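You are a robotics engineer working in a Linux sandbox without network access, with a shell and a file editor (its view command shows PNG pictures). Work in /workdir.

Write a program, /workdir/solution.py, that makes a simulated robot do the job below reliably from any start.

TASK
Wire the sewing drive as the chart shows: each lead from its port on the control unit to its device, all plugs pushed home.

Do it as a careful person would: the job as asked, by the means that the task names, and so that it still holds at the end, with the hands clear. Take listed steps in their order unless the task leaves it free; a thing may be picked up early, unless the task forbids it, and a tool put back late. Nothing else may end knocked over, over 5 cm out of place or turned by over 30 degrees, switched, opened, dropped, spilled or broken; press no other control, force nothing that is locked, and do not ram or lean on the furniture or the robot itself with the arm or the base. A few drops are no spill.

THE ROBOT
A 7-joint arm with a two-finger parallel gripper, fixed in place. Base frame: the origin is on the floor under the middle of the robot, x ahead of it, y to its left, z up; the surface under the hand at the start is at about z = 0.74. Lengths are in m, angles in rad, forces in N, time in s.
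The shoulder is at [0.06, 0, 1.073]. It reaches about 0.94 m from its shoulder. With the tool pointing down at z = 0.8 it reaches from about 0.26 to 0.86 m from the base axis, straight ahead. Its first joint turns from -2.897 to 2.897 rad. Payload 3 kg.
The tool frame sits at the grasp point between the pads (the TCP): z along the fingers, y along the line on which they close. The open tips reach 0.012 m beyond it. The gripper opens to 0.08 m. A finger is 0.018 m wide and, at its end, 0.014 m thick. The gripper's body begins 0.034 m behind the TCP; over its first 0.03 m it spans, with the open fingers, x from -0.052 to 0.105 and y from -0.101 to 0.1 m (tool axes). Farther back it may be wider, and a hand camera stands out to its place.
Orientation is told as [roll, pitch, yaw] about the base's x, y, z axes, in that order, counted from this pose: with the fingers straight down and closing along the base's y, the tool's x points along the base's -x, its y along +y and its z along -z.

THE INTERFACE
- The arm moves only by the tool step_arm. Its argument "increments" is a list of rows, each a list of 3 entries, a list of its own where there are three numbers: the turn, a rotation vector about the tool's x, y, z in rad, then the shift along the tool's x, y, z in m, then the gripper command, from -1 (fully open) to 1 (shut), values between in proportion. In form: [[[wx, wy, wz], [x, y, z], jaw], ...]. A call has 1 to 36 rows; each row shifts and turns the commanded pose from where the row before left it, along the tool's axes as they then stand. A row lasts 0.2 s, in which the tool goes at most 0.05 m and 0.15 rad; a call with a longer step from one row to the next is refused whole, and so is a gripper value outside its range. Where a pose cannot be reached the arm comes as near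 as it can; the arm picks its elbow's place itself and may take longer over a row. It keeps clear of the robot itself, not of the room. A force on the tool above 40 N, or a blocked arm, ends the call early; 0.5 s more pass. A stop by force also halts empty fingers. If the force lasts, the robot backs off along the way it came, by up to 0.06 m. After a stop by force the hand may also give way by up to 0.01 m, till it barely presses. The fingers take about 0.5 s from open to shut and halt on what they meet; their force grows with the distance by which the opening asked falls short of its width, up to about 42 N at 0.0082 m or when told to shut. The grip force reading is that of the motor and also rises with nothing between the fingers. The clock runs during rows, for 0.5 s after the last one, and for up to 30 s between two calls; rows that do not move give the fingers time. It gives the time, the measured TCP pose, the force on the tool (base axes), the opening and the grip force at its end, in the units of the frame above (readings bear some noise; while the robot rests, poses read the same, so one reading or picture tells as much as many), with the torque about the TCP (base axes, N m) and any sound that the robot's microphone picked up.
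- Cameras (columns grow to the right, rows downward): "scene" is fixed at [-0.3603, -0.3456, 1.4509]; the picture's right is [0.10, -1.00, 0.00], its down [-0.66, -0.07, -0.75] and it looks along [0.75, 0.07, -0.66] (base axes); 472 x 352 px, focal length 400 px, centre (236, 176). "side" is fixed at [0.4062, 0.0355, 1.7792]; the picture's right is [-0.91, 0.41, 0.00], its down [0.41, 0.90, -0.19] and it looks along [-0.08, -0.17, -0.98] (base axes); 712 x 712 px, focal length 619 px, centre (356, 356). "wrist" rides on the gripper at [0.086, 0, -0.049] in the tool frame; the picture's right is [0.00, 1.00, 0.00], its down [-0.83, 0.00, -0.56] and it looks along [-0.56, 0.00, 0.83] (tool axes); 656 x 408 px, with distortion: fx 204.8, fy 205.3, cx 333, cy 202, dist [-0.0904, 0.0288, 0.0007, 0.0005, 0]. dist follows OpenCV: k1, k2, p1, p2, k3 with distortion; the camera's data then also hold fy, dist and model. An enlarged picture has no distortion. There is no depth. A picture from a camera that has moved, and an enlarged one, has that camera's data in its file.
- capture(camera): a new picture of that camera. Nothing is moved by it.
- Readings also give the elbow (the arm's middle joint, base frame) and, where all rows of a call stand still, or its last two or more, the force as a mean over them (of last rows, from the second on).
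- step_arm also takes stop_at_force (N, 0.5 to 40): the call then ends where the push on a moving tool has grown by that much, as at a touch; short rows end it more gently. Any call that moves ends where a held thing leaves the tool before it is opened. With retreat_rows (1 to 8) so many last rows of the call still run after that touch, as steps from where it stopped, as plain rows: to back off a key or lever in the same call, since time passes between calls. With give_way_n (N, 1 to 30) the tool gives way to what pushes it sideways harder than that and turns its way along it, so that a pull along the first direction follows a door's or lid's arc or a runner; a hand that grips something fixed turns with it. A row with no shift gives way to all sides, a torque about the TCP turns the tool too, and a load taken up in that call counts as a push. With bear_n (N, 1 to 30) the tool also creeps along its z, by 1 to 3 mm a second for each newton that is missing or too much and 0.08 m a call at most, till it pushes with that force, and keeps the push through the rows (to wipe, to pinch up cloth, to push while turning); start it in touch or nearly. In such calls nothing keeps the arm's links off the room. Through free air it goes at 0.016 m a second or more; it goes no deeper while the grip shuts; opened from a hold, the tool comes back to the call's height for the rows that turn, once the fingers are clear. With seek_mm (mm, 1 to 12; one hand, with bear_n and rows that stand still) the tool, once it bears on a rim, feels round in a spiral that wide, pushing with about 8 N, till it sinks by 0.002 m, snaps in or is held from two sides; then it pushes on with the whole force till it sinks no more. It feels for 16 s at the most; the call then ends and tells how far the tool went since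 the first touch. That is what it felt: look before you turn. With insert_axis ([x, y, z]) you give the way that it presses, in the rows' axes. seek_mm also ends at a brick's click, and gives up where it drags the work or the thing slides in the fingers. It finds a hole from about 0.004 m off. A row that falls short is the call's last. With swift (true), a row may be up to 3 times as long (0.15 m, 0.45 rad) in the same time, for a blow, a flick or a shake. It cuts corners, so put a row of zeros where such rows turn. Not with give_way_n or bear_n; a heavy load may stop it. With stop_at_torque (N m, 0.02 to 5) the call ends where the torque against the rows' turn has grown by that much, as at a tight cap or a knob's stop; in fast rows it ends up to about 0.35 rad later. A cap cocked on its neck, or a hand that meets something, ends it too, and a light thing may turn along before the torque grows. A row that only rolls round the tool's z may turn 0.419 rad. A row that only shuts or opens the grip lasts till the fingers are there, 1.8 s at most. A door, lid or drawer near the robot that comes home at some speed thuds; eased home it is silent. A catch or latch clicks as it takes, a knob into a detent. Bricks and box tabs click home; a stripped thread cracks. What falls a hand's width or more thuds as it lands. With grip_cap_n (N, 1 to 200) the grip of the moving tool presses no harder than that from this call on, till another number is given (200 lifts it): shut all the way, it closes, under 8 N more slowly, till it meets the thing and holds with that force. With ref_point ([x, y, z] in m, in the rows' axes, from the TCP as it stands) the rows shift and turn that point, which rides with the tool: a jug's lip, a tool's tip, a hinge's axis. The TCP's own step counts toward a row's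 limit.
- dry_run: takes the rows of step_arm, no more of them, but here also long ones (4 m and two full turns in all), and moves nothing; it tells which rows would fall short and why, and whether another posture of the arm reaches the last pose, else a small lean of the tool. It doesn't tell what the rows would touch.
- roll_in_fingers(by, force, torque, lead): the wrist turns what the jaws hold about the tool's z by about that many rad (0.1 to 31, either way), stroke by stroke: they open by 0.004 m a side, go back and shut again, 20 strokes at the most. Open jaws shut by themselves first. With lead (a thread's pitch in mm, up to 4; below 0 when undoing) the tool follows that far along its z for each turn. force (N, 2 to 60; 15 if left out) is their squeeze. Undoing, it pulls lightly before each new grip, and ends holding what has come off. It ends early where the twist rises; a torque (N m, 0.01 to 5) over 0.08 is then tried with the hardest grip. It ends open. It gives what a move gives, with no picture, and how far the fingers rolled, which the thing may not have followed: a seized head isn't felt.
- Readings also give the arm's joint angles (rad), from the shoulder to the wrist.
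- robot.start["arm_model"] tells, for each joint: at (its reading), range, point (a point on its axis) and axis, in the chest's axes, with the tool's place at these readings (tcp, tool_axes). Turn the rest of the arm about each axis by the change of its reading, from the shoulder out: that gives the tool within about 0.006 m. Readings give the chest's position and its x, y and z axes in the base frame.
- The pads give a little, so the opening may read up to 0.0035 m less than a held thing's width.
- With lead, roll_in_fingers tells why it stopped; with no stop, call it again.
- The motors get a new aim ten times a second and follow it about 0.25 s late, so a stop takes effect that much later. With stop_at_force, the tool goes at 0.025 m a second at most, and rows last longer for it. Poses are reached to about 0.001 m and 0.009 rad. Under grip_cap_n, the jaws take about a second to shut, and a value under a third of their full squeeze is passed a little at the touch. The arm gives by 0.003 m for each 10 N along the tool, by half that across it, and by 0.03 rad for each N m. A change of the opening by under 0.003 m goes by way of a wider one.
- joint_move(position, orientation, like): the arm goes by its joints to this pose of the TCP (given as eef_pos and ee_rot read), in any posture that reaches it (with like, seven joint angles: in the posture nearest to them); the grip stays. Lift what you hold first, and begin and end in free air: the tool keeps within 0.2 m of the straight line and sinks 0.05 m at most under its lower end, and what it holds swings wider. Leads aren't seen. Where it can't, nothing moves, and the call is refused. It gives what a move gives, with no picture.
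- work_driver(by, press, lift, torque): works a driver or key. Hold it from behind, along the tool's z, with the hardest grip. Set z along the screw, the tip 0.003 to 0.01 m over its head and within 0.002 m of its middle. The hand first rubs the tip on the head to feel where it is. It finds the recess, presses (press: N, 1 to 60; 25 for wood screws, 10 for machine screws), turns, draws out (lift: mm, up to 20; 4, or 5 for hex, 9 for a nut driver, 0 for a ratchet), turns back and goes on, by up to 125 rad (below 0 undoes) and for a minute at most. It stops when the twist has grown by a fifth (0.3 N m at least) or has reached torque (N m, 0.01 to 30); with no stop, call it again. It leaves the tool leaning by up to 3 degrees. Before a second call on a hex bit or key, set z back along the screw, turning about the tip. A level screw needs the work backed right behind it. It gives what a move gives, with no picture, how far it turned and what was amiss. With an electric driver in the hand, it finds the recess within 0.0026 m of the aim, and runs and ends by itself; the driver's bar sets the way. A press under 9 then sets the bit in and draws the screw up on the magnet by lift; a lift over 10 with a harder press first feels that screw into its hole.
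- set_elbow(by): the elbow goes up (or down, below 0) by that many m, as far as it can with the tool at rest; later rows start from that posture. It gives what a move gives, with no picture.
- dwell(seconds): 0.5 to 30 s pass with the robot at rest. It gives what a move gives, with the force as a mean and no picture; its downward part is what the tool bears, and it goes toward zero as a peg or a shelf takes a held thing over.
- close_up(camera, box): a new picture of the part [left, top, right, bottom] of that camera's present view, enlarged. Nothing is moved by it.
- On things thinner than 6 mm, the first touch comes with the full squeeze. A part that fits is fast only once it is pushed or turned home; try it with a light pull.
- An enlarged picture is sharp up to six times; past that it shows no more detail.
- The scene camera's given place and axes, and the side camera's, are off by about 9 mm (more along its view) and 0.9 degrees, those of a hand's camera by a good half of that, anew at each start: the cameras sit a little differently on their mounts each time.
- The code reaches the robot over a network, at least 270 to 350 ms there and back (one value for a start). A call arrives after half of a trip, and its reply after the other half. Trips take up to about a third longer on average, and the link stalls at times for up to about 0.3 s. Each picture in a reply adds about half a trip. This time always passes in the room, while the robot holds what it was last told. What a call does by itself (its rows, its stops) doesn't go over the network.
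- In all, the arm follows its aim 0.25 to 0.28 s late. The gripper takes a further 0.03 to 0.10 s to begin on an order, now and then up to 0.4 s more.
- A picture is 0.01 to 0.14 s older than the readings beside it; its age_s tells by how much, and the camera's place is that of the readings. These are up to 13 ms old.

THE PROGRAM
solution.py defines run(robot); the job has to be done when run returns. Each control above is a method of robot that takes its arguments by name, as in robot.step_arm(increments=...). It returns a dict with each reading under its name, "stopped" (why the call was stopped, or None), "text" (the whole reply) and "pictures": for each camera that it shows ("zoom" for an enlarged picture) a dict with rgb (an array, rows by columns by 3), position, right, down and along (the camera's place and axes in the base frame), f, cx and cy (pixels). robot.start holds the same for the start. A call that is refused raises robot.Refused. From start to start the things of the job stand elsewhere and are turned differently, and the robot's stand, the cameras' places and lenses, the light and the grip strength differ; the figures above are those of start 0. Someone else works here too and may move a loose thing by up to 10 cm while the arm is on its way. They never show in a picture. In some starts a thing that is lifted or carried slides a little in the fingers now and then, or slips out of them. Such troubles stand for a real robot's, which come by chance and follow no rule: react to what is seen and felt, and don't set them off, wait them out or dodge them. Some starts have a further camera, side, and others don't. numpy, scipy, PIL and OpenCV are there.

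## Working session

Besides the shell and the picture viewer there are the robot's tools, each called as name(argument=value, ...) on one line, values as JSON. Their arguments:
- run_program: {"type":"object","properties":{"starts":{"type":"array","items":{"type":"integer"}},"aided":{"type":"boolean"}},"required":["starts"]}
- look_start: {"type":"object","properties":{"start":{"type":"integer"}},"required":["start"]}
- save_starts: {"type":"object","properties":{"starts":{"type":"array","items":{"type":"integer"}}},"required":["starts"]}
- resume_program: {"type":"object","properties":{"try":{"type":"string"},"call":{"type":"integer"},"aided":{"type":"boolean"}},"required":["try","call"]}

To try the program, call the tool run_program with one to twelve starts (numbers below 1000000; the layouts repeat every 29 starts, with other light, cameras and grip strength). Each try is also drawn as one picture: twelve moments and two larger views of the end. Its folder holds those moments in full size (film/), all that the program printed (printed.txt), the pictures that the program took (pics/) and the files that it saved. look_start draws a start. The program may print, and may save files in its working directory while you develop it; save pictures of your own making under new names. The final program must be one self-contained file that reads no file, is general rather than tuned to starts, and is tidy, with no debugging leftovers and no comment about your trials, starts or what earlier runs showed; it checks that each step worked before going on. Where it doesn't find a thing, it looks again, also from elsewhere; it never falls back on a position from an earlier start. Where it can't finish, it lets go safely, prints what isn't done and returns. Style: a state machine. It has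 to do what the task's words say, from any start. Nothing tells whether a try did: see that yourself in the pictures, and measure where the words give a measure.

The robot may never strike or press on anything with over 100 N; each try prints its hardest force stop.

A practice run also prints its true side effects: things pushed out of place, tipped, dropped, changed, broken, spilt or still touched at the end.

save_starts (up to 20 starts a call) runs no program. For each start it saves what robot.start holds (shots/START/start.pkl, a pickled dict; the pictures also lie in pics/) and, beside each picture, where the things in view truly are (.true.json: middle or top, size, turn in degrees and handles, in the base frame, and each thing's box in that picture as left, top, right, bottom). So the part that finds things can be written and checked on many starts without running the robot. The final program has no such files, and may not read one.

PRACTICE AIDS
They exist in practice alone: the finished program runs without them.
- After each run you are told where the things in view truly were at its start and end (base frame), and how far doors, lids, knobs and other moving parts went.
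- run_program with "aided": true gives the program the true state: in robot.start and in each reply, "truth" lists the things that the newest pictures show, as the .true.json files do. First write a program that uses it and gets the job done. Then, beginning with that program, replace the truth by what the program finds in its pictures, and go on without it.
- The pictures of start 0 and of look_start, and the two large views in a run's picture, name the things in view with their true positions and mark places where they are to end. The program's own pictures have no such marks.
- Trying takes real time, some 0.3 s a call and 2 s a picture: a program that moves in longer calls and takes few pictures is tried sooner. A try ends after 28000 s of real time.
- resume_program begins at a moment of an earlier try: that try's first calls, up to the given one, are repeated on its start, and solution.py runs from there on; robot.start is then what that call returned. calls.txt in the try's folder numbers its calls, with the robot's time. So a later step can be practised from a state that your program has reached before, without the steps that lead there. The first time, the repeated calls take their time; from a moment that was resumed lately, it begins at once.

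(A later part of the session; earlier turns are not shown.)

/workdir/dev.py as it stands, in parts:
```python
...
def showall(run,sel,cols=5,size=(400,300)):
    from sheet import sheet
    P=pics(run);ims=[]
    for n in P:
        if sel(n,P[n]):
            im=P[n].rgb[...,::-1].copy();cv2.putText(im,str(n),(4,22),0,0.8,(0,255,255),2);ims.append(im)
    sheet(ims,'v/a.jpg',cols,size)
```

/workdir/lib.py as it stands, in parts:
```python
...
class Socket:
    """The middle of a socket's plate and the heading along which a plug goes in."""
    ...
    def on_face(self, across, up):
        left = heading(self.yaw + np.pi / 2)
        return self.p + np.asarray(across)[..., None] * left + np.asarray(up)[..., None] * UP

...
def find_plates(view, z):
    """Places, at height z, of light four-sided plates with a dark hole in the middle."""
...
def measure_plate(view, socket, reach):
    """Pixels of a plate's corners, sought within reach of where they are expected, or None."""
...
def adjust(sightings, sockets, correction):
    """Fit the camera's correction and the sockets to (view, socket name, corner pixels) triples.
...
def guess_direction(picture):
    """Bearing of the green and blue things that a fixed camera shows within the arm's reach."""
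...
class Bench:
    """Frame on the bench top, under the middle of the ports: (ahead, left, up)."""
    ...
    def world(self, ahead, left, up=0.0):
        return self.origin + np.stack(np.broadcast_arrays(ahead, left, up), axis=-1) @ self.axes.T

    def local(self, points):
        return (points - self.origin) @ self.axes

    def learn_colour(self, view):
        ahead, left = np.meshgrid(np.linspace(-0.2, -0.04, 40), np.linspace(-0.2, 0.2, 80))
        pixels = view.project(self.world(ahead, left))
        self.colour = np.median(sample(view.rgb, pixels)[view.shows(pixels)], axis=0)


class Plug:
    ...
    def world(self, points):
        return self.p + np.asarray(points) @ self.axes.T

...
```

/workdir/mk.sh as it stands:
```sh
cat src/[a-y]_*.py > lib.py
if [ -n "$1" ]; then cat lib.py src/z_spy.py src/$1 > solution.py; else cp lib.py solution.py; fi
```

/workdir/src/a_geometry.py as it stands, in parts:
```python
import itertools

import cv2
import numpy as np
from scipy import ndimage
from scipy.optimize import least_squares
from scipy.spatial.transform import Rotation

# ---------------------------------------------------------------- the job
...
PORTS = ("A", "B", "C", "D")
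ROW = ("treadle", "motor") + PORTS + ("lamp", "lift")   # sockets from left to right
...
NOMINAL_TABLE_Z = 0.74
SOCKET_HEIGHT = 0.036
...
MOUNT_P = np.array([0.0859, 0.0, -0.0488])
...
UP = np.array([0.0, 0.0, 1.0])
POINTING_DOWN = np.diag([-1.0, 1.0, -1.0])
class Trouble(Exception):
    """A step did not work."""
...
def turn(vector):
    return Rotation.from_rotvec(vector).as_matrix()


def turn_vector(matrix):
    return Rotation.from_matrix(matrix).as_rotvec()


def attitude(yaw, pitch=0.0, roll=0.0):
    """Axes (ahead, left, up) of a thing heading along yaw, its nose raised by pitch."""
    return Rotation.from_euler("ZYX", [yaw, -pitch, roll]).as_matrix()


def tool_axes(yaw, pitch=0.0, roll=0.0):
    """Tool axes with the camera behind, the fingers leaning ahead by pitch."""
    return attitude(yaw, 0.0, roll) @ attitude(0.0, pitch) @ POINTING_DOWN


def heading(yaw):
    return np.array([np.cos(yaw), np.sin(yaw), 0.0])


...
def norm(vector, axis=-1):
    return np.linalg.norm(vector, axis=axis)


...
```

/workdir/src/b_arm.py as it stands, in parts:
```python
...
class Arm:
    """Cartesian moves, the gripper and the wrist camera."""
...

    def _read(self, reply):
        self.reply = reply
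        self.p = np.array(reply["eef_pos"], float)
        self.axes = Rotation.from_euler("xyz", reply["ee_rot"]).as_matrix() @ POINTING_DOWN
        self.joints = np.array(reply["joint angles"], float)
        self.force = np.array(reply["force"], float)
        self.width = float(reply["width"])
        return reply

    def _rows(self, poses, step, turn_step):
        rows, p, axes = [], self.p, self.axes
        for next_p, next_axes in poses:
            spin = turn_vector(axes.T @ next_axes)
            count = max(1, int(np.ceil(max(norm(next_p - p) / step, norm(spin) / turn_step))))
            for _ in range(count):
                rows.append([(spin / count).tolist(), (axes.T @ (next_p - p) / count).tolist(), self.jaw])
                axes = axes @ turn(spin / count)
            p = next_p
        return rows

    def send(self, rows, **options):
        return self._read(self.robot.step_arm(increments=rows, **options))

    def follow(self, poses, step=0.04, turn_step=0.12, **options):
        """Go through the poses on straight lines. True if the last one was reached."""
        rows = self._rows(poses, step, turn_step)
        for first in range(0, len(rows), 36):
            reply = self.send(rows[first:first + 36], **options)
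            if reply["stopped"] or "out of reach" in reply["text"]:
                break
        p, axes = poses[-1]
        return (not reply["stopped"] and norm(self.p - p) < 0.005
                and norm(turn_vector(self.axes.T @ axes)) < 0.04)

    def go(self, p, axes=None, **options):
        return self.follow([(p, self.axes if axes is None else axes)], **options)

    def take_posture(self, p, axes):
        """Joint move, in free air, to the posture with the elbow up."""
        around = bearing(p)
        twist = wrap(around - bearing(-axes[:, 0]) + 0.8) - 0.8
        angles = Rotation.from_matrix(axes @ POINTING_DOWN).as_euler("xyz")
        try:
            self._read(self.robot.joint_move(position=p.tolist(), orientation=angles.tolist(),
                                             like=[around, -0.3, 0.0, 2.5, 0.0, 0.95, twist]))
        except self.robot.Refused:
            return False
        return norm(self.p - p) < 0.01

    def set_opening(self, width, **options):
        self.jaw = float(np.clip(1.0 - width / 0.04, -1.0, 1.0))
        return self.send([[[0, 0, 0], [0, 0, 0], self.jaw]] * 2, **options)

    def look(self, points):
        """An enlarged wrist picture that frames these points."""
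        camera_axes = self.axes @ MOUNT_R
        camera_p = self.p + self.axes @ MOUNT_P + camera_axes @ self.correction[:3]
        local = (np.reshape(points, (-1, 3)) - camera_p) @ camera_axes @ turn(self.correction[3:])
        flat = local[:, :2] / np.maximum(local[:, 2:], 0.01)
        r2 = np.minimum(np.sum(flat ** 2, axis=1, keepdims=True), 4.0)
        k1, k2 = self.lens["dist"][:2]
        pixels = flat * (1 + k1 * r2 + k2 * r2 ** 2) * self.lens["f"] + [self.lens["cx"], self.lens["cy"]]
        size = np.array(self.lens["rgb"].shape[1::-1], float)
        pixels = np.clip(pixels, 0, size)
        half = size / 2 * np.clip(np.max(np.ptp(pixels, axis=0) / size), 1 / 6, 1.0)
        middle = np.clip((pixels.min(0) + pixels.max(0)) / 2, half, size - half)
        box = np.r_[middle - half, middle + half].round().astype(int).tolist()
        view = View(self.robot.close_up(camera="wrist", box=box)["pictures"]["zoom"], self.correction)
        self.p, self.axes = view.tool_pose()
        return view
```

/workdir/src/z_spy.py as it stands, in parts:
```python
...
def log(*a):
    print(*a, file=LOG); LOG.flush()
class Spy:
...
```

run_program(starts=[0,5], aided=true)

```text
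start 0: the program ran to its end; ended at 72 s after 61 calls; force stops 0; side effects: none; picture: runs/009_start0/film.png
truly, at the start (base frame, m): green lead middle [0.211, -0.243, 0.743]; green plug middle [0.317, -0.207, 0.748], turned -106.0 degrees; green plug middle [0.281, -0.332, 0.748], turned -106.0 degrees; yellow lead middle [0.423, -0.004, 0.743]; yellow plug middle [0.53, -0.038, 0.748], turned -144.0 degrees; yellow plug middle [0.425, -0.115, 0.748], turned -144.0 degrees; red lead middle [0.037, -0.31, 0.741]; red plug middle [0.143, -0.274, 0.748], turned -106.0 degrees; red plug middle [0.107, -0.399, 0.748], turned -106.0 degrees; blue lead middle [0.367, -0.049, 0.744]; blue plug middle [0.469, -0.097, 0.748], turned -150.0 degrees; blue plug middle [0.354, -0.16, 0.748], turned -151.0 degrees; heel strap middle [0.145, -0.626, 0.771], turned -135.0 degrees; pink footbed middle [0.057, -0.516, 0.762], turned -135.0 degrees; instep strap middle [0.097, -0.695, 0.774], turned -135.0 degrees; cork midsole middle [-0.007, -0.58, 0.766], turned -135.0 degrees
truly, at the end (base frame, m): green lead middle [0.211, -0.243, 0.743]; green plug middle [0.317, -0.207, 0.748], turned -106.0 degrees; green plug middle [0.281, -0.332, 0.748], turned -106.0 degrees; yellow lead middle [0.423, -0.004, 0.743]; yellow plug middle [0.53, -0.038, 0.748], turned -144.0 degrees; yellow plug middle [0.425, -0.115, 0.748], turned -144.0 degrees; red lead middle [0.037, -0.31, 0.741]; red plug middle [0.143, -0.274, 0.748], turned -106.0 degrees; red plug middle [0.107, -0.399, 0.748], turned -106.0 degrees; blue lead middle [0.367, -0.049, 0.744]; blue plug middle [0.469, -0.097, 0.748], turned -150.0 degrees; blue plug middle [0.354, -0.16, 0.748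], turned -151.0 degrees; pink footbed middle [0.057, -0.516, 0.762], turned -135.0 degrees; cork midsole middle [-0.007, -0.58, 0.766], turned -135.0 degrees; sole board middle [-0.007, -0.58, 0.75], turned -135.0 degrees; heel strap middle [0.145, -0.626, 0.771], turned -135.0 degrees

start 5: the program ran to its end; ended at 390 s after 172 calls; force stops 0; side effects: none; picture: runs/009_start5/film.png
truly, at the start (base frame, m): green lead middle [0.413, 0.16, 0.744]; green plug middle [0.379, 0.267, 0.748], turned -17.0 degrees; green plug middle [0.505, 0.229, 0.748], turned -20.0 degrees; yellow lead middle [0.097, 0.492, 0.743]; yellow plug middle [0.162, 0.583, 0.748], turned -71.0 degrees; yellow plug middle [0.204, 0.46, 0.748], turned -71.0 degrees; red lead middle [0.501, 0.131, 0.743]; red plug middle [0.577, 0.216, 0.748], turned -78.0 degrees; red plug middle [0.605, 0.089, 0.748], turned -75.0 degrees; blue lead middle [0.301, 0.209, 0.744]; blue plug middle [0.32, 0.321, 0.748], turned -44.0 degrees; blue plug middle [0.416, 0.219, 0.748], turned -51.0 degrees
truly, at the end (base frame, m): green lead middle [0.413, 0.16, 0.744]; green plug middle [0.379, 0.267, 0.748], turned -17.0 degrees; green plug middle [0.505, 0.229, 0.748], turned -20.0 degrees; yellow lead middle [0.114, 0.467, 0.744]; yellow plug middle [0.152, 0.537, 0.748], turned -89.0 degrees; yellow plug middle [0.204, 0.504, 0.748], turned -20.0 degrees; red lead middle [0.501, 0.131, 0.743]; red plug middle [0.577, 0.216, 0.748], turned -78.0 degrees; red plug middle [0.605, 0.089, 0.748], turned -75.0 degrees; blue lead middle [0.301, 0.209, 0.744]; blue plug middle [0.32, 0.321, 0.748], turned -44.0 degrees; blue plug middle [0.416, 0.219, 0.748], turned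 -51.0 degrees
```

```bash
cd /workdir && sed -n '/shoulder/,$p' runs/009_start0/log.txt | grep -v "dry_run" | sed 's/F=.*w=[0-9.]*//' | cut -c1-260; sed -n '/#17 /,$p' runs/009_start5/log.txt | grep -E "truth|middle|width " | awk '/middle/{print; c=0} /width/{print} /truth/{c++; if(c>1)print}' | cut -c1-200; python3 -c "
import dev
dev.showall('runs/009_start5',lambda n,v:n>16 and (v.rgb.shape[1]!=656),6,(330,248))
"
```

```text
shoulder [-0.44700872 -0.0580686  -0.74002755]
   #17 joint_move t=28.3 p=[0.3054, -0.2453, 0.9399] q=[-0.5, -0.41, -0.32, 2.86, -0.2, 0.68, -1.43]  
0.3 0 every row is in reach
   #19 step_arm t=30.6 p=[0.2711, -0.2126, 0.7754] q=[-0.67, 0.2, 0.03, 2.96, 0.53, -0.02, -1.96]  
   ok True [-0.001  -0.0004  0.0004] [-0.004 -0.002 -0.   ]
0.27 0 every row is in reach
   #21 step_arm t=31.9 p=[0.2518, -0.1901, 0.7759] q=[-0.85, 0.17, 0.24, 3.04, 0.56, -0.08, -1.96]  
   ok True [0.0009 0.0009 0.0009] [-0.005 -0.003 -0.   ]
0.25 0 every row is in reach
   #23 step_arm t=33.4 p=[0.2368, -0.1777, 0.7748] q=[-1.03, 0.19, 0.5, 3.04, 0.96, -0.11, -2.27]  
   ok True [ 0.0001 -0.0009 -0.0002] [ 0.003  0.003 -0.   ]
0.23 0 every row is in reach
   #25 step_arm t=34.9 p=[0.2227, -0.1638, 0.7748] q=[-1.33, 0.27, 0.84, 3.02, 1.28, -0.21, -2.56]  
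   ok True [ 0.0001 -0.0011 -0.0002] [ 0.003  0.002 -0.   ]
0.21 0 every row is in reach
   #27 step_arm t=36.3 p=[0.2085, -0.1486, 0.775] q=[-1.74, 0.6, 1.18, 3.03, 1.35, -0.58, -2.73]  
   ok True [ 0.     -0.0001 -0.    ] [ 0.004 -0.011 -0.   ]
0.19 0 would fall short: row 1 (row 1: joint 4, 6 at its end (1 is at the shoulder); short by 0.02 m and 0.017 rad; no clear posture reaches the last pose from here; it does with the tool turned by [0.0, 0.262, 0.0] rad about the base axes)
   #29 step_arm t=37.6 p=[0.2085, -0.1484, 0.7748] q=[-1.74, 0.6, 1.18, 3.03, 1.35, -0.58, -2.73]  ['out of reach, approached as far as the arm can: row 1 (row 1: joint 4, 6 at its end (1 is at the shoulder); short by 0.02 m and 0.017 rad)']
   ok False [ 0.0142 -0.014  -0.0002] [ 0.005 -0.011 -0.   ]
   #30 capture scene
   #31 step_arm t=39.6 p=[0.2497, -0.1906, 0.8472] q=[-1.96, 0.46, 1.41, 2.7, 2.2, -0.58, -3.65]  ['out of reach, approached as far as the arm can: row 3 (row 3: joint 6, 7 at its end (1 is at the shoulder); short by 0.013 m and 0.0 rad)']
   #32 joint_move t=43.9 p=[0.3759, -0.175, 0.9401] q=[-0.26, -0.36, -0.27, 2.82, -0.15, 0.66, -1.18]  
0.3 0.1 every row is in reach
   #34 step_arm t=46.0 p=[0.3295, -0.1296, 0.7742] q=[-0.36, 0.2, 0.04, 2.96, 0.44, -0.01, -1.55]  
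   ok True [-0.0012 -0.0002 -0.0008] [ 0.005 -0.     0.002]
0.27 0.1 every row is in reach
   #36 step_arm t=47.7 p=[0.3084, -0.1051, 0.7757] q=[-0.47, 0.17, 0.24, 3.03, 0.62, -0.07, -1.63]  
   ok True [0.0004 0.0016 0.0007] [ 0.     0.    -0.002]
0.25 0.1 every row is in reach
   #38 step_arm t=49.2 p=[0.293, -0.0922, 0.7759] q=[-0.62, 0.2, 0.52, 3.03, 1.03, -0.11, -1.92]  
   ok True [ 0.0003 -0.0008  0.0009] [-0.002  0.002 -0.003]
0.23 0.1 every row is in reach
   #40 step_arm t=50.6 p=[0.2777, -0.0764, 0.7745] q=[-0.9, 0.28, 0.85, 3.04, 1.2, -0.22, -2.04]  
   ok True [ 0.0006 -0.0006 -0.0005] [ 0.    -0.002 -0.003]
0.21 0.1 every row is in reach
   #42 step_arm t=52.5 p=[0.2608, -0.0599, 0.7753] q=[-1.27, 0.61, 1.18, 3.04, 1.34, -0.57, -2.24]  
   ok True [-0.0005  0.      0.0003] [0.    0.    0.007]
0.19 0.1 would fall short: row 1 (row 1: joint 4, 6 at its end (1 is at the shoulder); short by 0.021 m and 0.0 rad; another posture of the arm reaches the last pose)
   #44 step_arm t=53.9 p=[0.2605, -0.0577, 0.7751] q=[-1.25, 0.61, 1.18, 3.03, 1.36, -0.57, -2.25]  ['out of reach, approached as far as the arm can: row 1 (row 1: joint 4, 6 at its end (1 is at the shoulder); short by 0.021 m and 0.0 rad)']
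   ok False [ 0.0156 -0.0141  0.0001] [ 0.005 -0.007  0.007]
   #45 capture scene
   #46 step_arm t=56.1 p=[0.3256, -0.1258, 0.8689] q=[-1.54, 0.34, 1.28, 2.56, 2.51, -0.57, -3.66]  ['out of reach, approached as far as the arm can: row 4 (row 4: joint 6, 7 at its end (1 is at the shoulder); short by 0.021 m and 0.0 rad)']
   #47 joint_move t=60.6 p=[0.2347, -0.3161, 0.9398] q=[-0.86, -0.35, -0.23, 2.82, -0.12, 0.67, -1.76]  
0.3 -0.1 every row is in reach
   #49 step_arm t=62.8 p=[0.1895, -0.2711, 0.7758] q=[-1.05, 0.19, 0.06, 2.96, 0.48, -0.02, -2.26]  
   ok True [ 0.0003 -0.0004  0.0008] [-0.004  0.002 -0.   ]
0.27 -0.1 every row is in reach
   #51 step_arm t=64.2 p=[0.1666, -0.2477, 0.7745] q=[-1.2, 0.18, 0.18, 3.04, 0.48, -0.08, -2.29]  
   ok True [ 0.      0.0004 -0.0005] [ 0.004 -0.007  0.001]
0.25 -0.1 every row is in reach
   #53 step_arm t=65.7 p=[0.1512, -0.2336, 0.7751] q=[-1.47, 0.2, 0.54, 3.03, 1.0, -0.12, -2.73]  
   ok True [-0.     -0.0008  0.0001] [-0.004  0.002  0.002]
0.23 -0.1 every row is in reach
   #55 step_arm t=67.2 p=[0.1357, -0.2161, 0.7741] q=[-1.82, 0.28, 0.87, 3.05, 1.19, -0.23, -2.93]  
   ok True [ 0.      0.0011 -0.0009] [0.    0.    0.002]
0.21 -0.1 every row is in reach
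   #57 step_arm t=68.7 p=[0.1196, -0.2018, 0.7755] q=[-2.23, 0.58, 1.18, 3.03, 1.36, -0.55, -3.22]  
   ok True [-0.0002 -0.0005  0.0005] [ 0.007 -0.004 -0.005]
0.19 -0.1 would fall short: row 1 (row 1: joint 4, 6 at its end (1 is at the shoulder); short by 0.02 m and 0.017 rad; another posture of the arm reaches the last pose)
   #59 step_arm t=70.0 p=[0.1169, -0.2002, 0.7754] q=[-2.26, 0.6, 1.18, 3.04, 1.35, -0.57, -3.23]  ['out of reach, approached as far as the arm can: row 1 (row 1: joint 4, 6 at its end (1 is at the shoulder); short by 0.02 m and 0.017 rad)']
   ok False [ 0.0134 -0.0152  0.0004] [ 0.007 -0.004 -0.005]
   #60 capture scene
   #61 step_arm t=71.8 p=[0.1425, -0.2253, 0.8115] q=[-2.34, 0.56, 1.37, 2.87, 1.81, -0.57, -3.64]  ['out of reach, approached as far as the arm can: row 2 (row 2: joint 6, 7 at its end (1 is at the shoulder); short by 0.026 m and 0.0 rad)']
middle 0.03 [-0.19327495  0.368609  ] 0.7463160016208703 [-0.08079769  0.28243209]
width 0.0036
  truth [([-0.0866, 0.3464, 0.1342], 1, 3, [0.848, 0.9]), ([-0.076, 0.2425, 0.0862], -2, 6, [0.799, 0.852])]
  truth [([-0.1184, 0.3627, 0.0082], -10, 90, [0.74, 0.756]), ([-0.0837, 0.3351, 0.0082], 49, 90, [0.74, 0.756])]
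middle 0 [-0.21751981  0.28161743] 2.1183237928538627 [-0.09047969  0.35649281]
width 0.0031
  truth [([-0.1198, 0.34, 0.0772], 3, 17, [0.789, 0.845]), ([-0.112, 0.263, 0.0812], 0, 10, [0.794, 0.848])]
  truth [([-0.0915, 0.3273, 0.0082], -33, 90, [0.74, 0.756]), ([-0.0901, 0.2467, 0.0082], 6, 90, [0.74, 0.756])]
middle -0.05 [-0.20245562  0.25818175] 2.412879699039628 [-0.07803129  0.28923179]
width 0.003
  truth [([-0.0887, 0.3132, 0.0772], 2, 17, [0.789, 0.845]), ([-0.0845, 0.2425, 0.1762], 0, 6, [0.889, 0.943])]
  truth [([-0.0746, 0.2722, 0.0082], -65, 90, [0.74, 0.756]), ([-0.1417, 0.2177, 0.0082], -9, 89, [0.74, 0.757])]
middle 0 [-0.20187731  0.33177393] 0.7670135384313066 [-0.10034008  0.23565963]
width 0.0029
  truth [([-0.0986, 0.3443, 0.0822], 0, 10, [0.794, 0.849]), ([-0.1, 0.2693, 0.0772], 3, 18, [0.789, 0.845])]
  truth [([-0.0951, 0.3365, 0.0082], -26, 90, [0.74, 0.756]), ([-0.0887, 0.258, 0.0082], 23, 90, [0.74, 0.756])]
middle 0.05 [-0.20693995  0.34034145] 0.8713944743388596 [-0.08115337  0.29831929]
width 0.0033
  truth [([-0.0866, 0.3195, 0.1752], 1, 8, [0.887, 0.942]), ([-0.0944, 0.2467, 0.0822], 3, 18, [0.794, 0.85])]
  truth [([-0.1318, 0.3535, 0.0082], -17, 90, [0.74, 0.756]), ([-0.0654, 0.2997, 0.0082], 52, 90, [0.74, 0.756])]
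middle 0 [-0.20684183  0.27019206] 2.2465364147547753 [-0.08931798  0.33274092]
width 0.0032
  truth [([-0.0816, 0.3485, 0.0782], 0, 10, [0.791, 0.845]), ([-0.0852, 0.263, 0.0832], 4, 13, [0.795, 0.85])]
  truth [([-0.0936, 0.3294, 0.0082], -34, 90, [0.74, 0.756]), ([-0.0944, 0.2707, 0.0082], 31, 90, [0.74, 0.756])]
middle 0.08 [-0.176791    0.36016656] 0.2509494038528768 [-0.08040214  0.29883965]
width 0.0034
  truth [([-0.0767, 0.3676, 0.2382], 5, 10, [0.951, 1.005]), ([-0.0668, 0.287, 0.0842], 3, 15, [0.796, 0.851])]
  truth [([-0.1834, 0.4051, 0.0082], 51, 90, [0.74, 0.756]), ([-0.0922, 0.3181, 0.0082], 86, 90, [0.74, 0.756])]
middle 0 [-0.19939741  0.25387023] 2.2833639401769172 [-0.1313825   0.38227415]
width 0.0035
  truth [([-0.0901, 0.3429, 0.0842], 0, 13, [0.796, 0.851]), ([-0.0901, 0.2693, 0.0772], 4, 16, [0.79, 0.845])]
  truth [([-0.1, 0.3301, 0.0082], -34, 90, [0.74, 0.756]), ([-0.0894, 0.263, 0.0082], 26, 90, [0.74, 0.756])]
middle 0.08 [-0.18194231  0.35750992] 0.3563828887747966 [-0.08374239  0.29997694]
width 0.0032
  truth [([-0.0746, 0.3103, 0.2372], 6, 9, [0.95, 1.005]), ([-0.0611, 0.2333, 0.0802], 3, 15, [0.793, 0.848])]
  truth [([-0.1778, 0.398, 0.0082], 44, 90, [0.74, 0.756]), ([-0.0696, 0.2686, 0.0082], 58, 90, [0.74, 0.756])]
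middle 0 [-0.20541867  0.24793612] 2.168955409166656 [-0.1183612   0.35430593]
width 0.0032
  truth [([-0.083, 0.3386, 0.0822], -2, 16, [0.795, 0.849]), ([-0.0979, 0.2573, 0.0792], 2, 13, [0.791, 0.847])]
  truth [([-0.0986, 0.3259, 0.0082], -37, 90, [0.74, 0.756]), ([-0.0922, 0.2573, 0.0082], 24, 90, [0.74, 0.756])]
middle 0.11 [-0.15173362  0.35926049] -0.1586312008690855 [-0.08088562  0.30011978]
width 0.0032
  truth [([-0.0724, 0.3026, 0.3012], 30, 36, [1.015, 1.068]), ([-0.0703, 0.2382, 0.0792], 0, 21, [0.791, 0.847])]
  truth [([-0.1926, 0.3733, 0.0082], 39, 90, [0.74, 0.756]), ([-0.0986, 0.2566, 0.0082], 69, 90, [0.74, 0.756])]
middle 0 [-0.22460951  0.22668516] 2.1165411155766374 [-0.13830127  0.33439451]
width 0.0027
  truth [([-0.1085, 0.3372, 0.0842], 2, 23, [0.796, 0.852]), ([-0.1021, 0.2658, 0.0762], 3, 16, [0.789, 0.844])]
  truth [([-0.1028, 0.3217, 0.0082], -44, 90, [0.74, 0.756]), ([-0.0894, 0.2615, 0.0082], 25, 90, [0.74, 0.756])]
```

View /workdir/v/a.jpg

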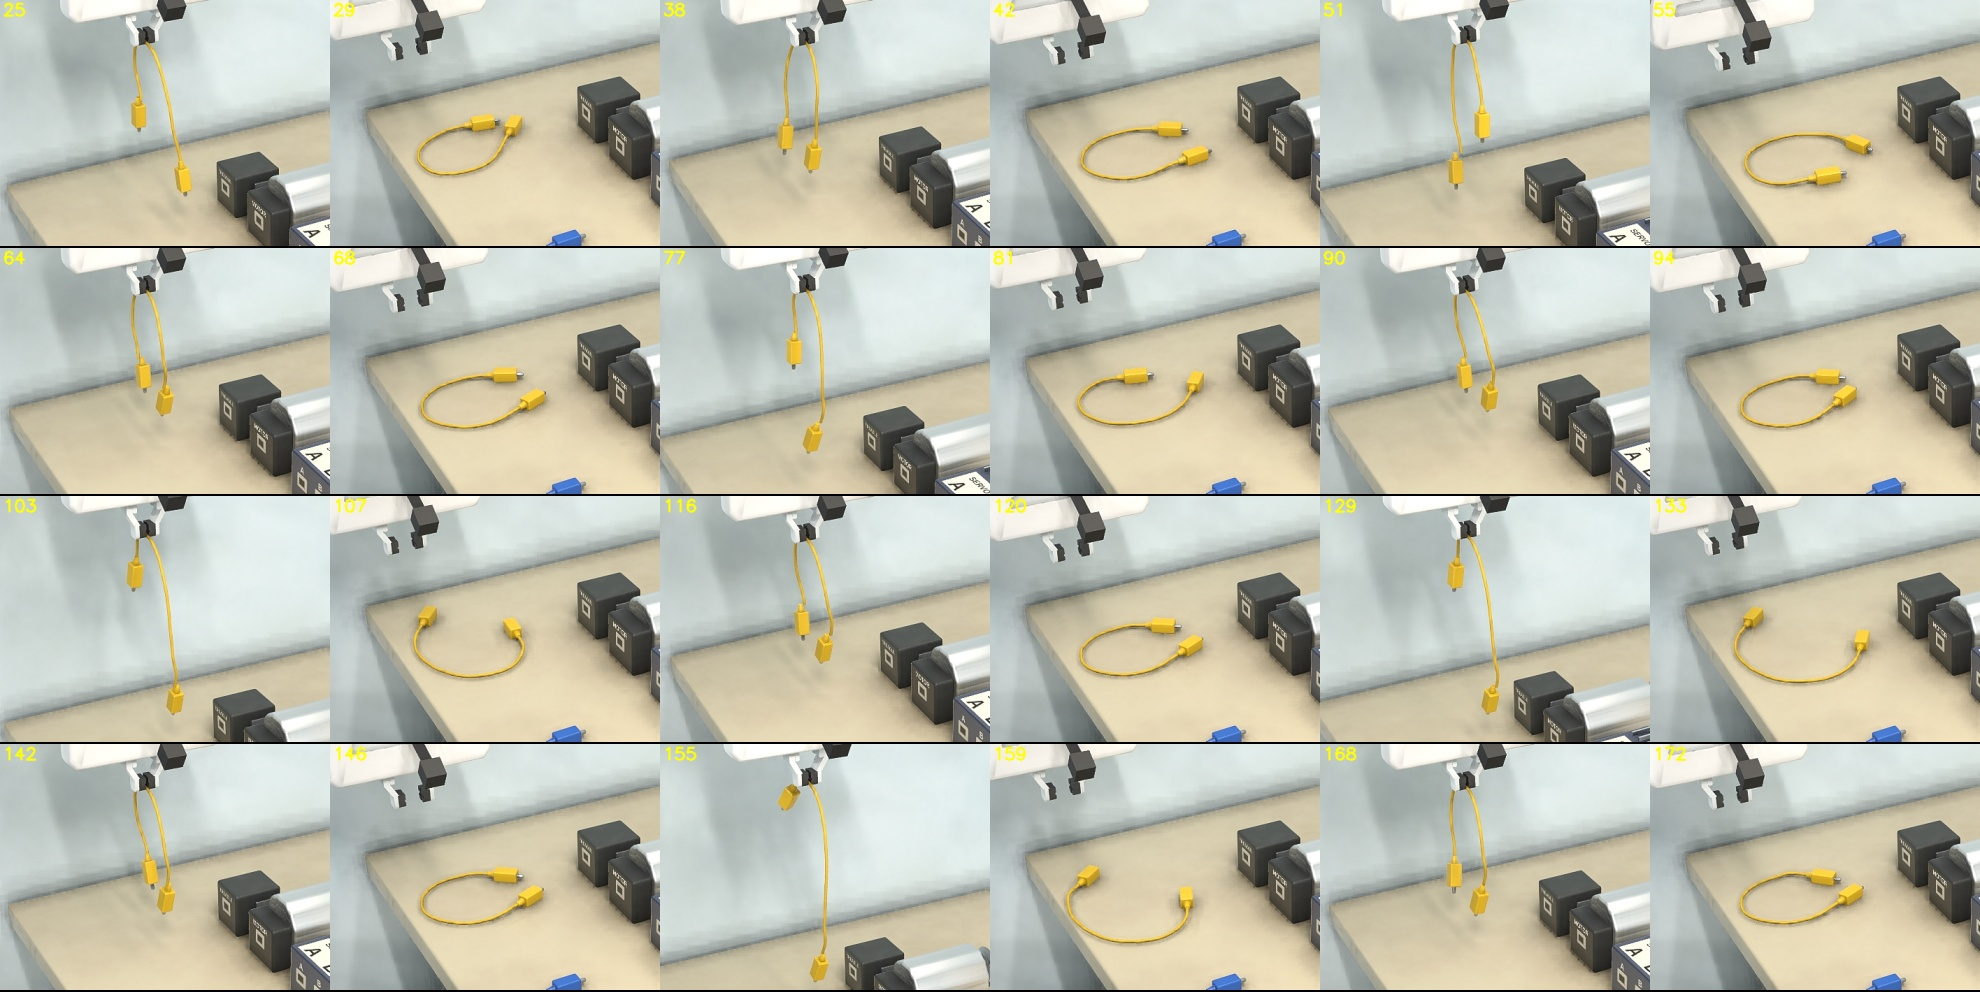

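```bash
cd /workdir && python3 - <<'E'
import re
s=open('src/b_arm.py').read()
a=s.index('    def _read(self, reply):'); b=s.index('    def take_posture')
s=s[:a]+'''    def _read(self, reply):
        self.p = np.array(reply["eef_pos"], float)
        self.axes = Rotation.from_euler("xyz", reply["ee_rot"]).as_matrix() @ POINTING_DOWN
        self.joints = np.array(reply["joint angles"], float)
        self.force = np.array(reply["force"], float)
        self.width = float(reply["width"])
        text = reply.get("text", "")
        self.halted = bool(reply.get("stopped")) or "stopped in row" in text or "out of reach" in text
        self.clicked = any(line.startswith("heard") and ("snap" in line or "click" in line)
                           for line in text.splitlines())

    def _rows(self, poses, step, turn_step):
        rows, p, axes = [], self.p, self.axes
        for next_p, next_axes in poses:
            spin = turn_vector(axes.T @ next_axes)
            count = max(1, int(np.ceil(max(norm(next_p - p) / step, norm(spin) / turn_step))))
            for _ in range(count):
                rows.append([(spin / count).tolist(), (axes.T @ (next_p - p) / count).tolist(), self.jaw])
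                axes = axes @ turn(spin / count)
            p = next_p
        return rows

    def attempt(self, poses, step=0.04, turn_step=0.12, **options):
        """Go through (position, axes) poses on straight lines. True if the last one was reached."""
        rows = self._rows(poses, step, turn_step)
        for first in range(0, len(rows), 36):
            self._read(self.robot.step_arm(increments=rows[first:first + 36], **options))
            if self.halted:
                return False
        p, axes = poses[-1]
        return norm(self.p - p) < 0.008 and norm(turn_vector(self.axes.T @ axes)) < 0.05

    def follow(self, poses, **options):
        if not self.attempt(poses, **options):
            raise Trouble("a move was cut short")

    def go(self, p, axes=None, **options):
        self.follow([(p, self.axes if axes is None else axes)], **options)

    def glide(self, poses, step=0.03):
        """Follow the poses with speed changes spread over a second, so that a hanging lead barely swings."""
        places = np.array([self.p] + [p for p, _ in poses])
        turns = Rotation.from_matrix([self.axes] + [axes for _, axes in poses])
        lengths = np.maximum(norm(np.diff(places, axis=0)) / step, (turns[:-1].inv() * turns[1:]).magnitude() / 0.12)
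        marks = np.r_[0.0, np.cumsum(lengths + 1e-6)]
        times = np.pad(np.linspace(0, marks[-1], int(marks[-1]) + 2), (3, 4), mode="edge")
        places = np.column_stack([np.interp(times, marks, values) for values in places.T])
        turns = Slerp(marks, turns)(times)
        self.follow([(places[k:k + 5].mean(0), turns[k:k + 5].mean().as_matrix()) for k in range(len(times) - 4)],
                    step=0.049, turn_step=0.149)

'''+s[b:]
s=s.replace('''    def set_opening(self, width, **options):
        self.jaw = float(np.clip(1.0 - width / 0.04, -1.0, 1.0))
        return self.send([[[0, 0, 0], [0, 0, 0], self.jaw]] * 2, **options)
''','''    def plan_opening(self, width):
        """The fingers go to this opening during the next move."""
        self.jaw = float(np.clip(1.0 - width / 0.04, -1.0, 1.0))

    def set_opening(self, width, **options):
        self.plan_opening(width)
        self._read(self.robot.step_arm(increments=[[[0, 0, 0], [0, 0, 0], self.jaw]] * 2, **options))
''')
s=s.replace('''    def look(self, points):''','''    def aim_camera(self, place, axes):
        self.go(place - axes @ MOUNT_P, axes)

    def look(self, points):''')
open('src/b_arm.py','w').write(s)
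s=open('src/a_geometry.py').read()
s=s.replace('''import itertools

import cv2
import numpy as np
from scipy import ndimage
from scipy.optimize import least_squares
from scipy.spatial.transform import Rotation
''','''import collections
import enum
import heapq
import itertools

import cv2
import numpy as np
from scipy import ndimage, sparse
from scipy.optimize import least_squares
from scipy.sparse.csgraph import dijkstra
from scipy.spatial import cKDTree
from scipy.spatial.transform import Rotation, Slerp
''')
open('src/a_geometry.py','w').write(s)
E
cat > src/g_job.py <<'E'


# ---------------------------------------------------------------- the state machine

class State(enum.Enum):
    FIND_PORTS = enum.auto()
    CALIBRATE = enum.auto()
    FIND_DEVICES = enum.auto()
    SURVEY = enum.auto()
    DONE = enum.auto()


class Job:
    """Each state is the method of the same name: it does its step, checks it and names the next state."""

    def __init__(self, robot):
        self.robot, self.arm = robot, Arm(robot)
        self.sockets, self.views, self.bench = {}, [], None

    # ------------------------------------------------------------ finding the sockets

    def find_ports(self):
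        arm, z = self.arm, NOMINAL_TABLE_Z + SOCKET_HEIGHT
        towards = guess_direction(self.robot.start["pictures"]["scene"])
        for swing, turned, out in ((0, 0, 0.40), (0, 0, 0.33), (0.3, 0.3, 0.38), (-0.3, -0.3, 0.38),
                                   (0.3, 0.8, 0.33), (-0.3, -0.8, 0.33)):
            yaw = towards + turned
            place = out * heading(towards + swing) + (z + 0.225) * UP
            if not arm.take_posture(place, tool_axes(yaw)):
                continue
            middle = place * [1, 1, 0] + 0.12 * heading(yaw) + z * UP
            view = arm.look([middle + attitude(yaw) @ [ahead, left, 0]
                             for ahead in (-0.1, 0.1) for left in (-0.22, 0.22)])
            self.sockets = find_ports(find_plates(view, z))
            if self.sockets:
                return State.CALIBRATE
        raise Trouble("the control unit was not found")

    def control_unit(self):
        return Socket(np.mean([self.sockets[name].p for name in PORTS], axis=0), self.sockets["A"].yaw)

    def visit(self, target, points, azimuth, elevation, distance, pitch, roll):
        """A picture of the points with the camera at this direction and distance from the target."""
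        yaw = self.sockets["A"].yaw + azimuth
        self.arm.aim_camera(target - distance * attitude(yaw, -elevation)[:, 0], tool_axes(yaw, pitch, roll))
        return self.arm.look(points)

    def refine(self, reach):
        """Fit the camera and the sockets to all views. Returns how often each socket was seen well."""
        sightings = [(view, name, measure_plate(view, self.sockets[name], reach))
                     for view, names in self.views for name in names]
        sightings = [sighting for sighting in sightings if sighting[2] is not None]
        if len(sightings) < 8:
            return collections.Counter()
        self.arm.correction, self.sockets, errors = adjust(sightings, self.sockets, self.arm.correction)
        return collections.Counter(name for (_, name, _), error in zip(sightings, errors) if error < 1.5)

    def calibrate(self):
        """See the ports from several sides, which also tells how the camera sits on the hand."""
        self.views = []
        target = self.control_unit().p
        corners = [self.sockets[name].corners(1.8) for name in PORTS]
        for stand in ((0.45, 0.85, 0.175, 0.1, 0.3), (0.2, 0.97, 0.16, -0.15, -0.25), (0, 0.75, 0.17, 0.15, 0),
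                      (-0.45, 0.85, 0.175, 0.1, -0.3), (-0.2, 0.97, 0.16, -0.15, 0.25)):
            self.views.append((self.visit(target, corners, *stand), PORTS))
        self.refine(0.012)
        if sum(self.refine(0.003).values()) < 12:
            raise Trouble("the ports were not seen clearly")
        return State.FIND_DEVICES

    def find_devices(self):
        """Two devices stand in line on either side of the control unit."""
        unit = self.control_unit()
        frame = attitude(unit.yaw)
        for names, side in ((ROW[:2], 1), (ROW[-2:], -1)):
            span = unit.on_face(side * np.array([0.12, 0.32]), np.array([-0.03, 0.03]))
            for stand in ((0, 0.85, 0.17, 0, 0), (0.2 * side, 0.75, 0.17, 0.1, 0), (0, 0.95, 0.2, -0.1, 0)):
                view = self.visit(span.mean(0), span, *stand)
                plates = (np.reshape(find_plates(view, unit.p[2]), (-1, 3)) - unit.p) @ frame
                plates = plates[(np.abs(plates[:, 0]) < 0.03) & (side * plates[:, 1] > 0.1)]
                if len(plates) != len(names):
                    continue
                for name, plate in zip(names, plates[np.argsort(-plates[:, 1])]):
                    self.sockets[name] = Socket(unit.p + frame @ plate, unit.yaw)
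                self.views.append((view, names))
                seen = self.refine(0.003)
                if all(seen[name] for name in names):
                    break
            else:
                raise Trouble("the sockets of %s and %s were not found" % names)
        self.bench = Bench(self.sockets)
        return State.SURVEY
E
cat > src/z_dev4.py <<'E'
def run(robot):
    robot=Spy(robot); j=Job(robot)
    j.find_ports(); j.calibrate(); j.find_devices()
    b,arm=j.bench,j.arm
    log('cal',arm.correction.round(4),b.z, dict(j.refine(0.003)))
    for n, k in j.sockets.items(): log(n, b.local(k.p).round(4), round(k.yaw-b.yaw, 4))
    arm.go(arm.p+0.1*UP)
    arm.aim_camera(b.world(-0.14,0.05,0.42),tool_axes(b.yaw,-0.35))
    V=[arm.look([b.world(a,u) for a in (-.33,.0) for u in us]) for us in ((-.4,.07),(.03,.5))]
    b.learn_colour(V[0])
    pickle.dump(dict(cal=arm.correction, colour=b.colour, sockets={n:(k.p,k.yaw) for n,k in j.sockets.items()}), open('log.pkl','wb'))
E
sh mk.sh z_dev4.py
```

```text
(no output)
```

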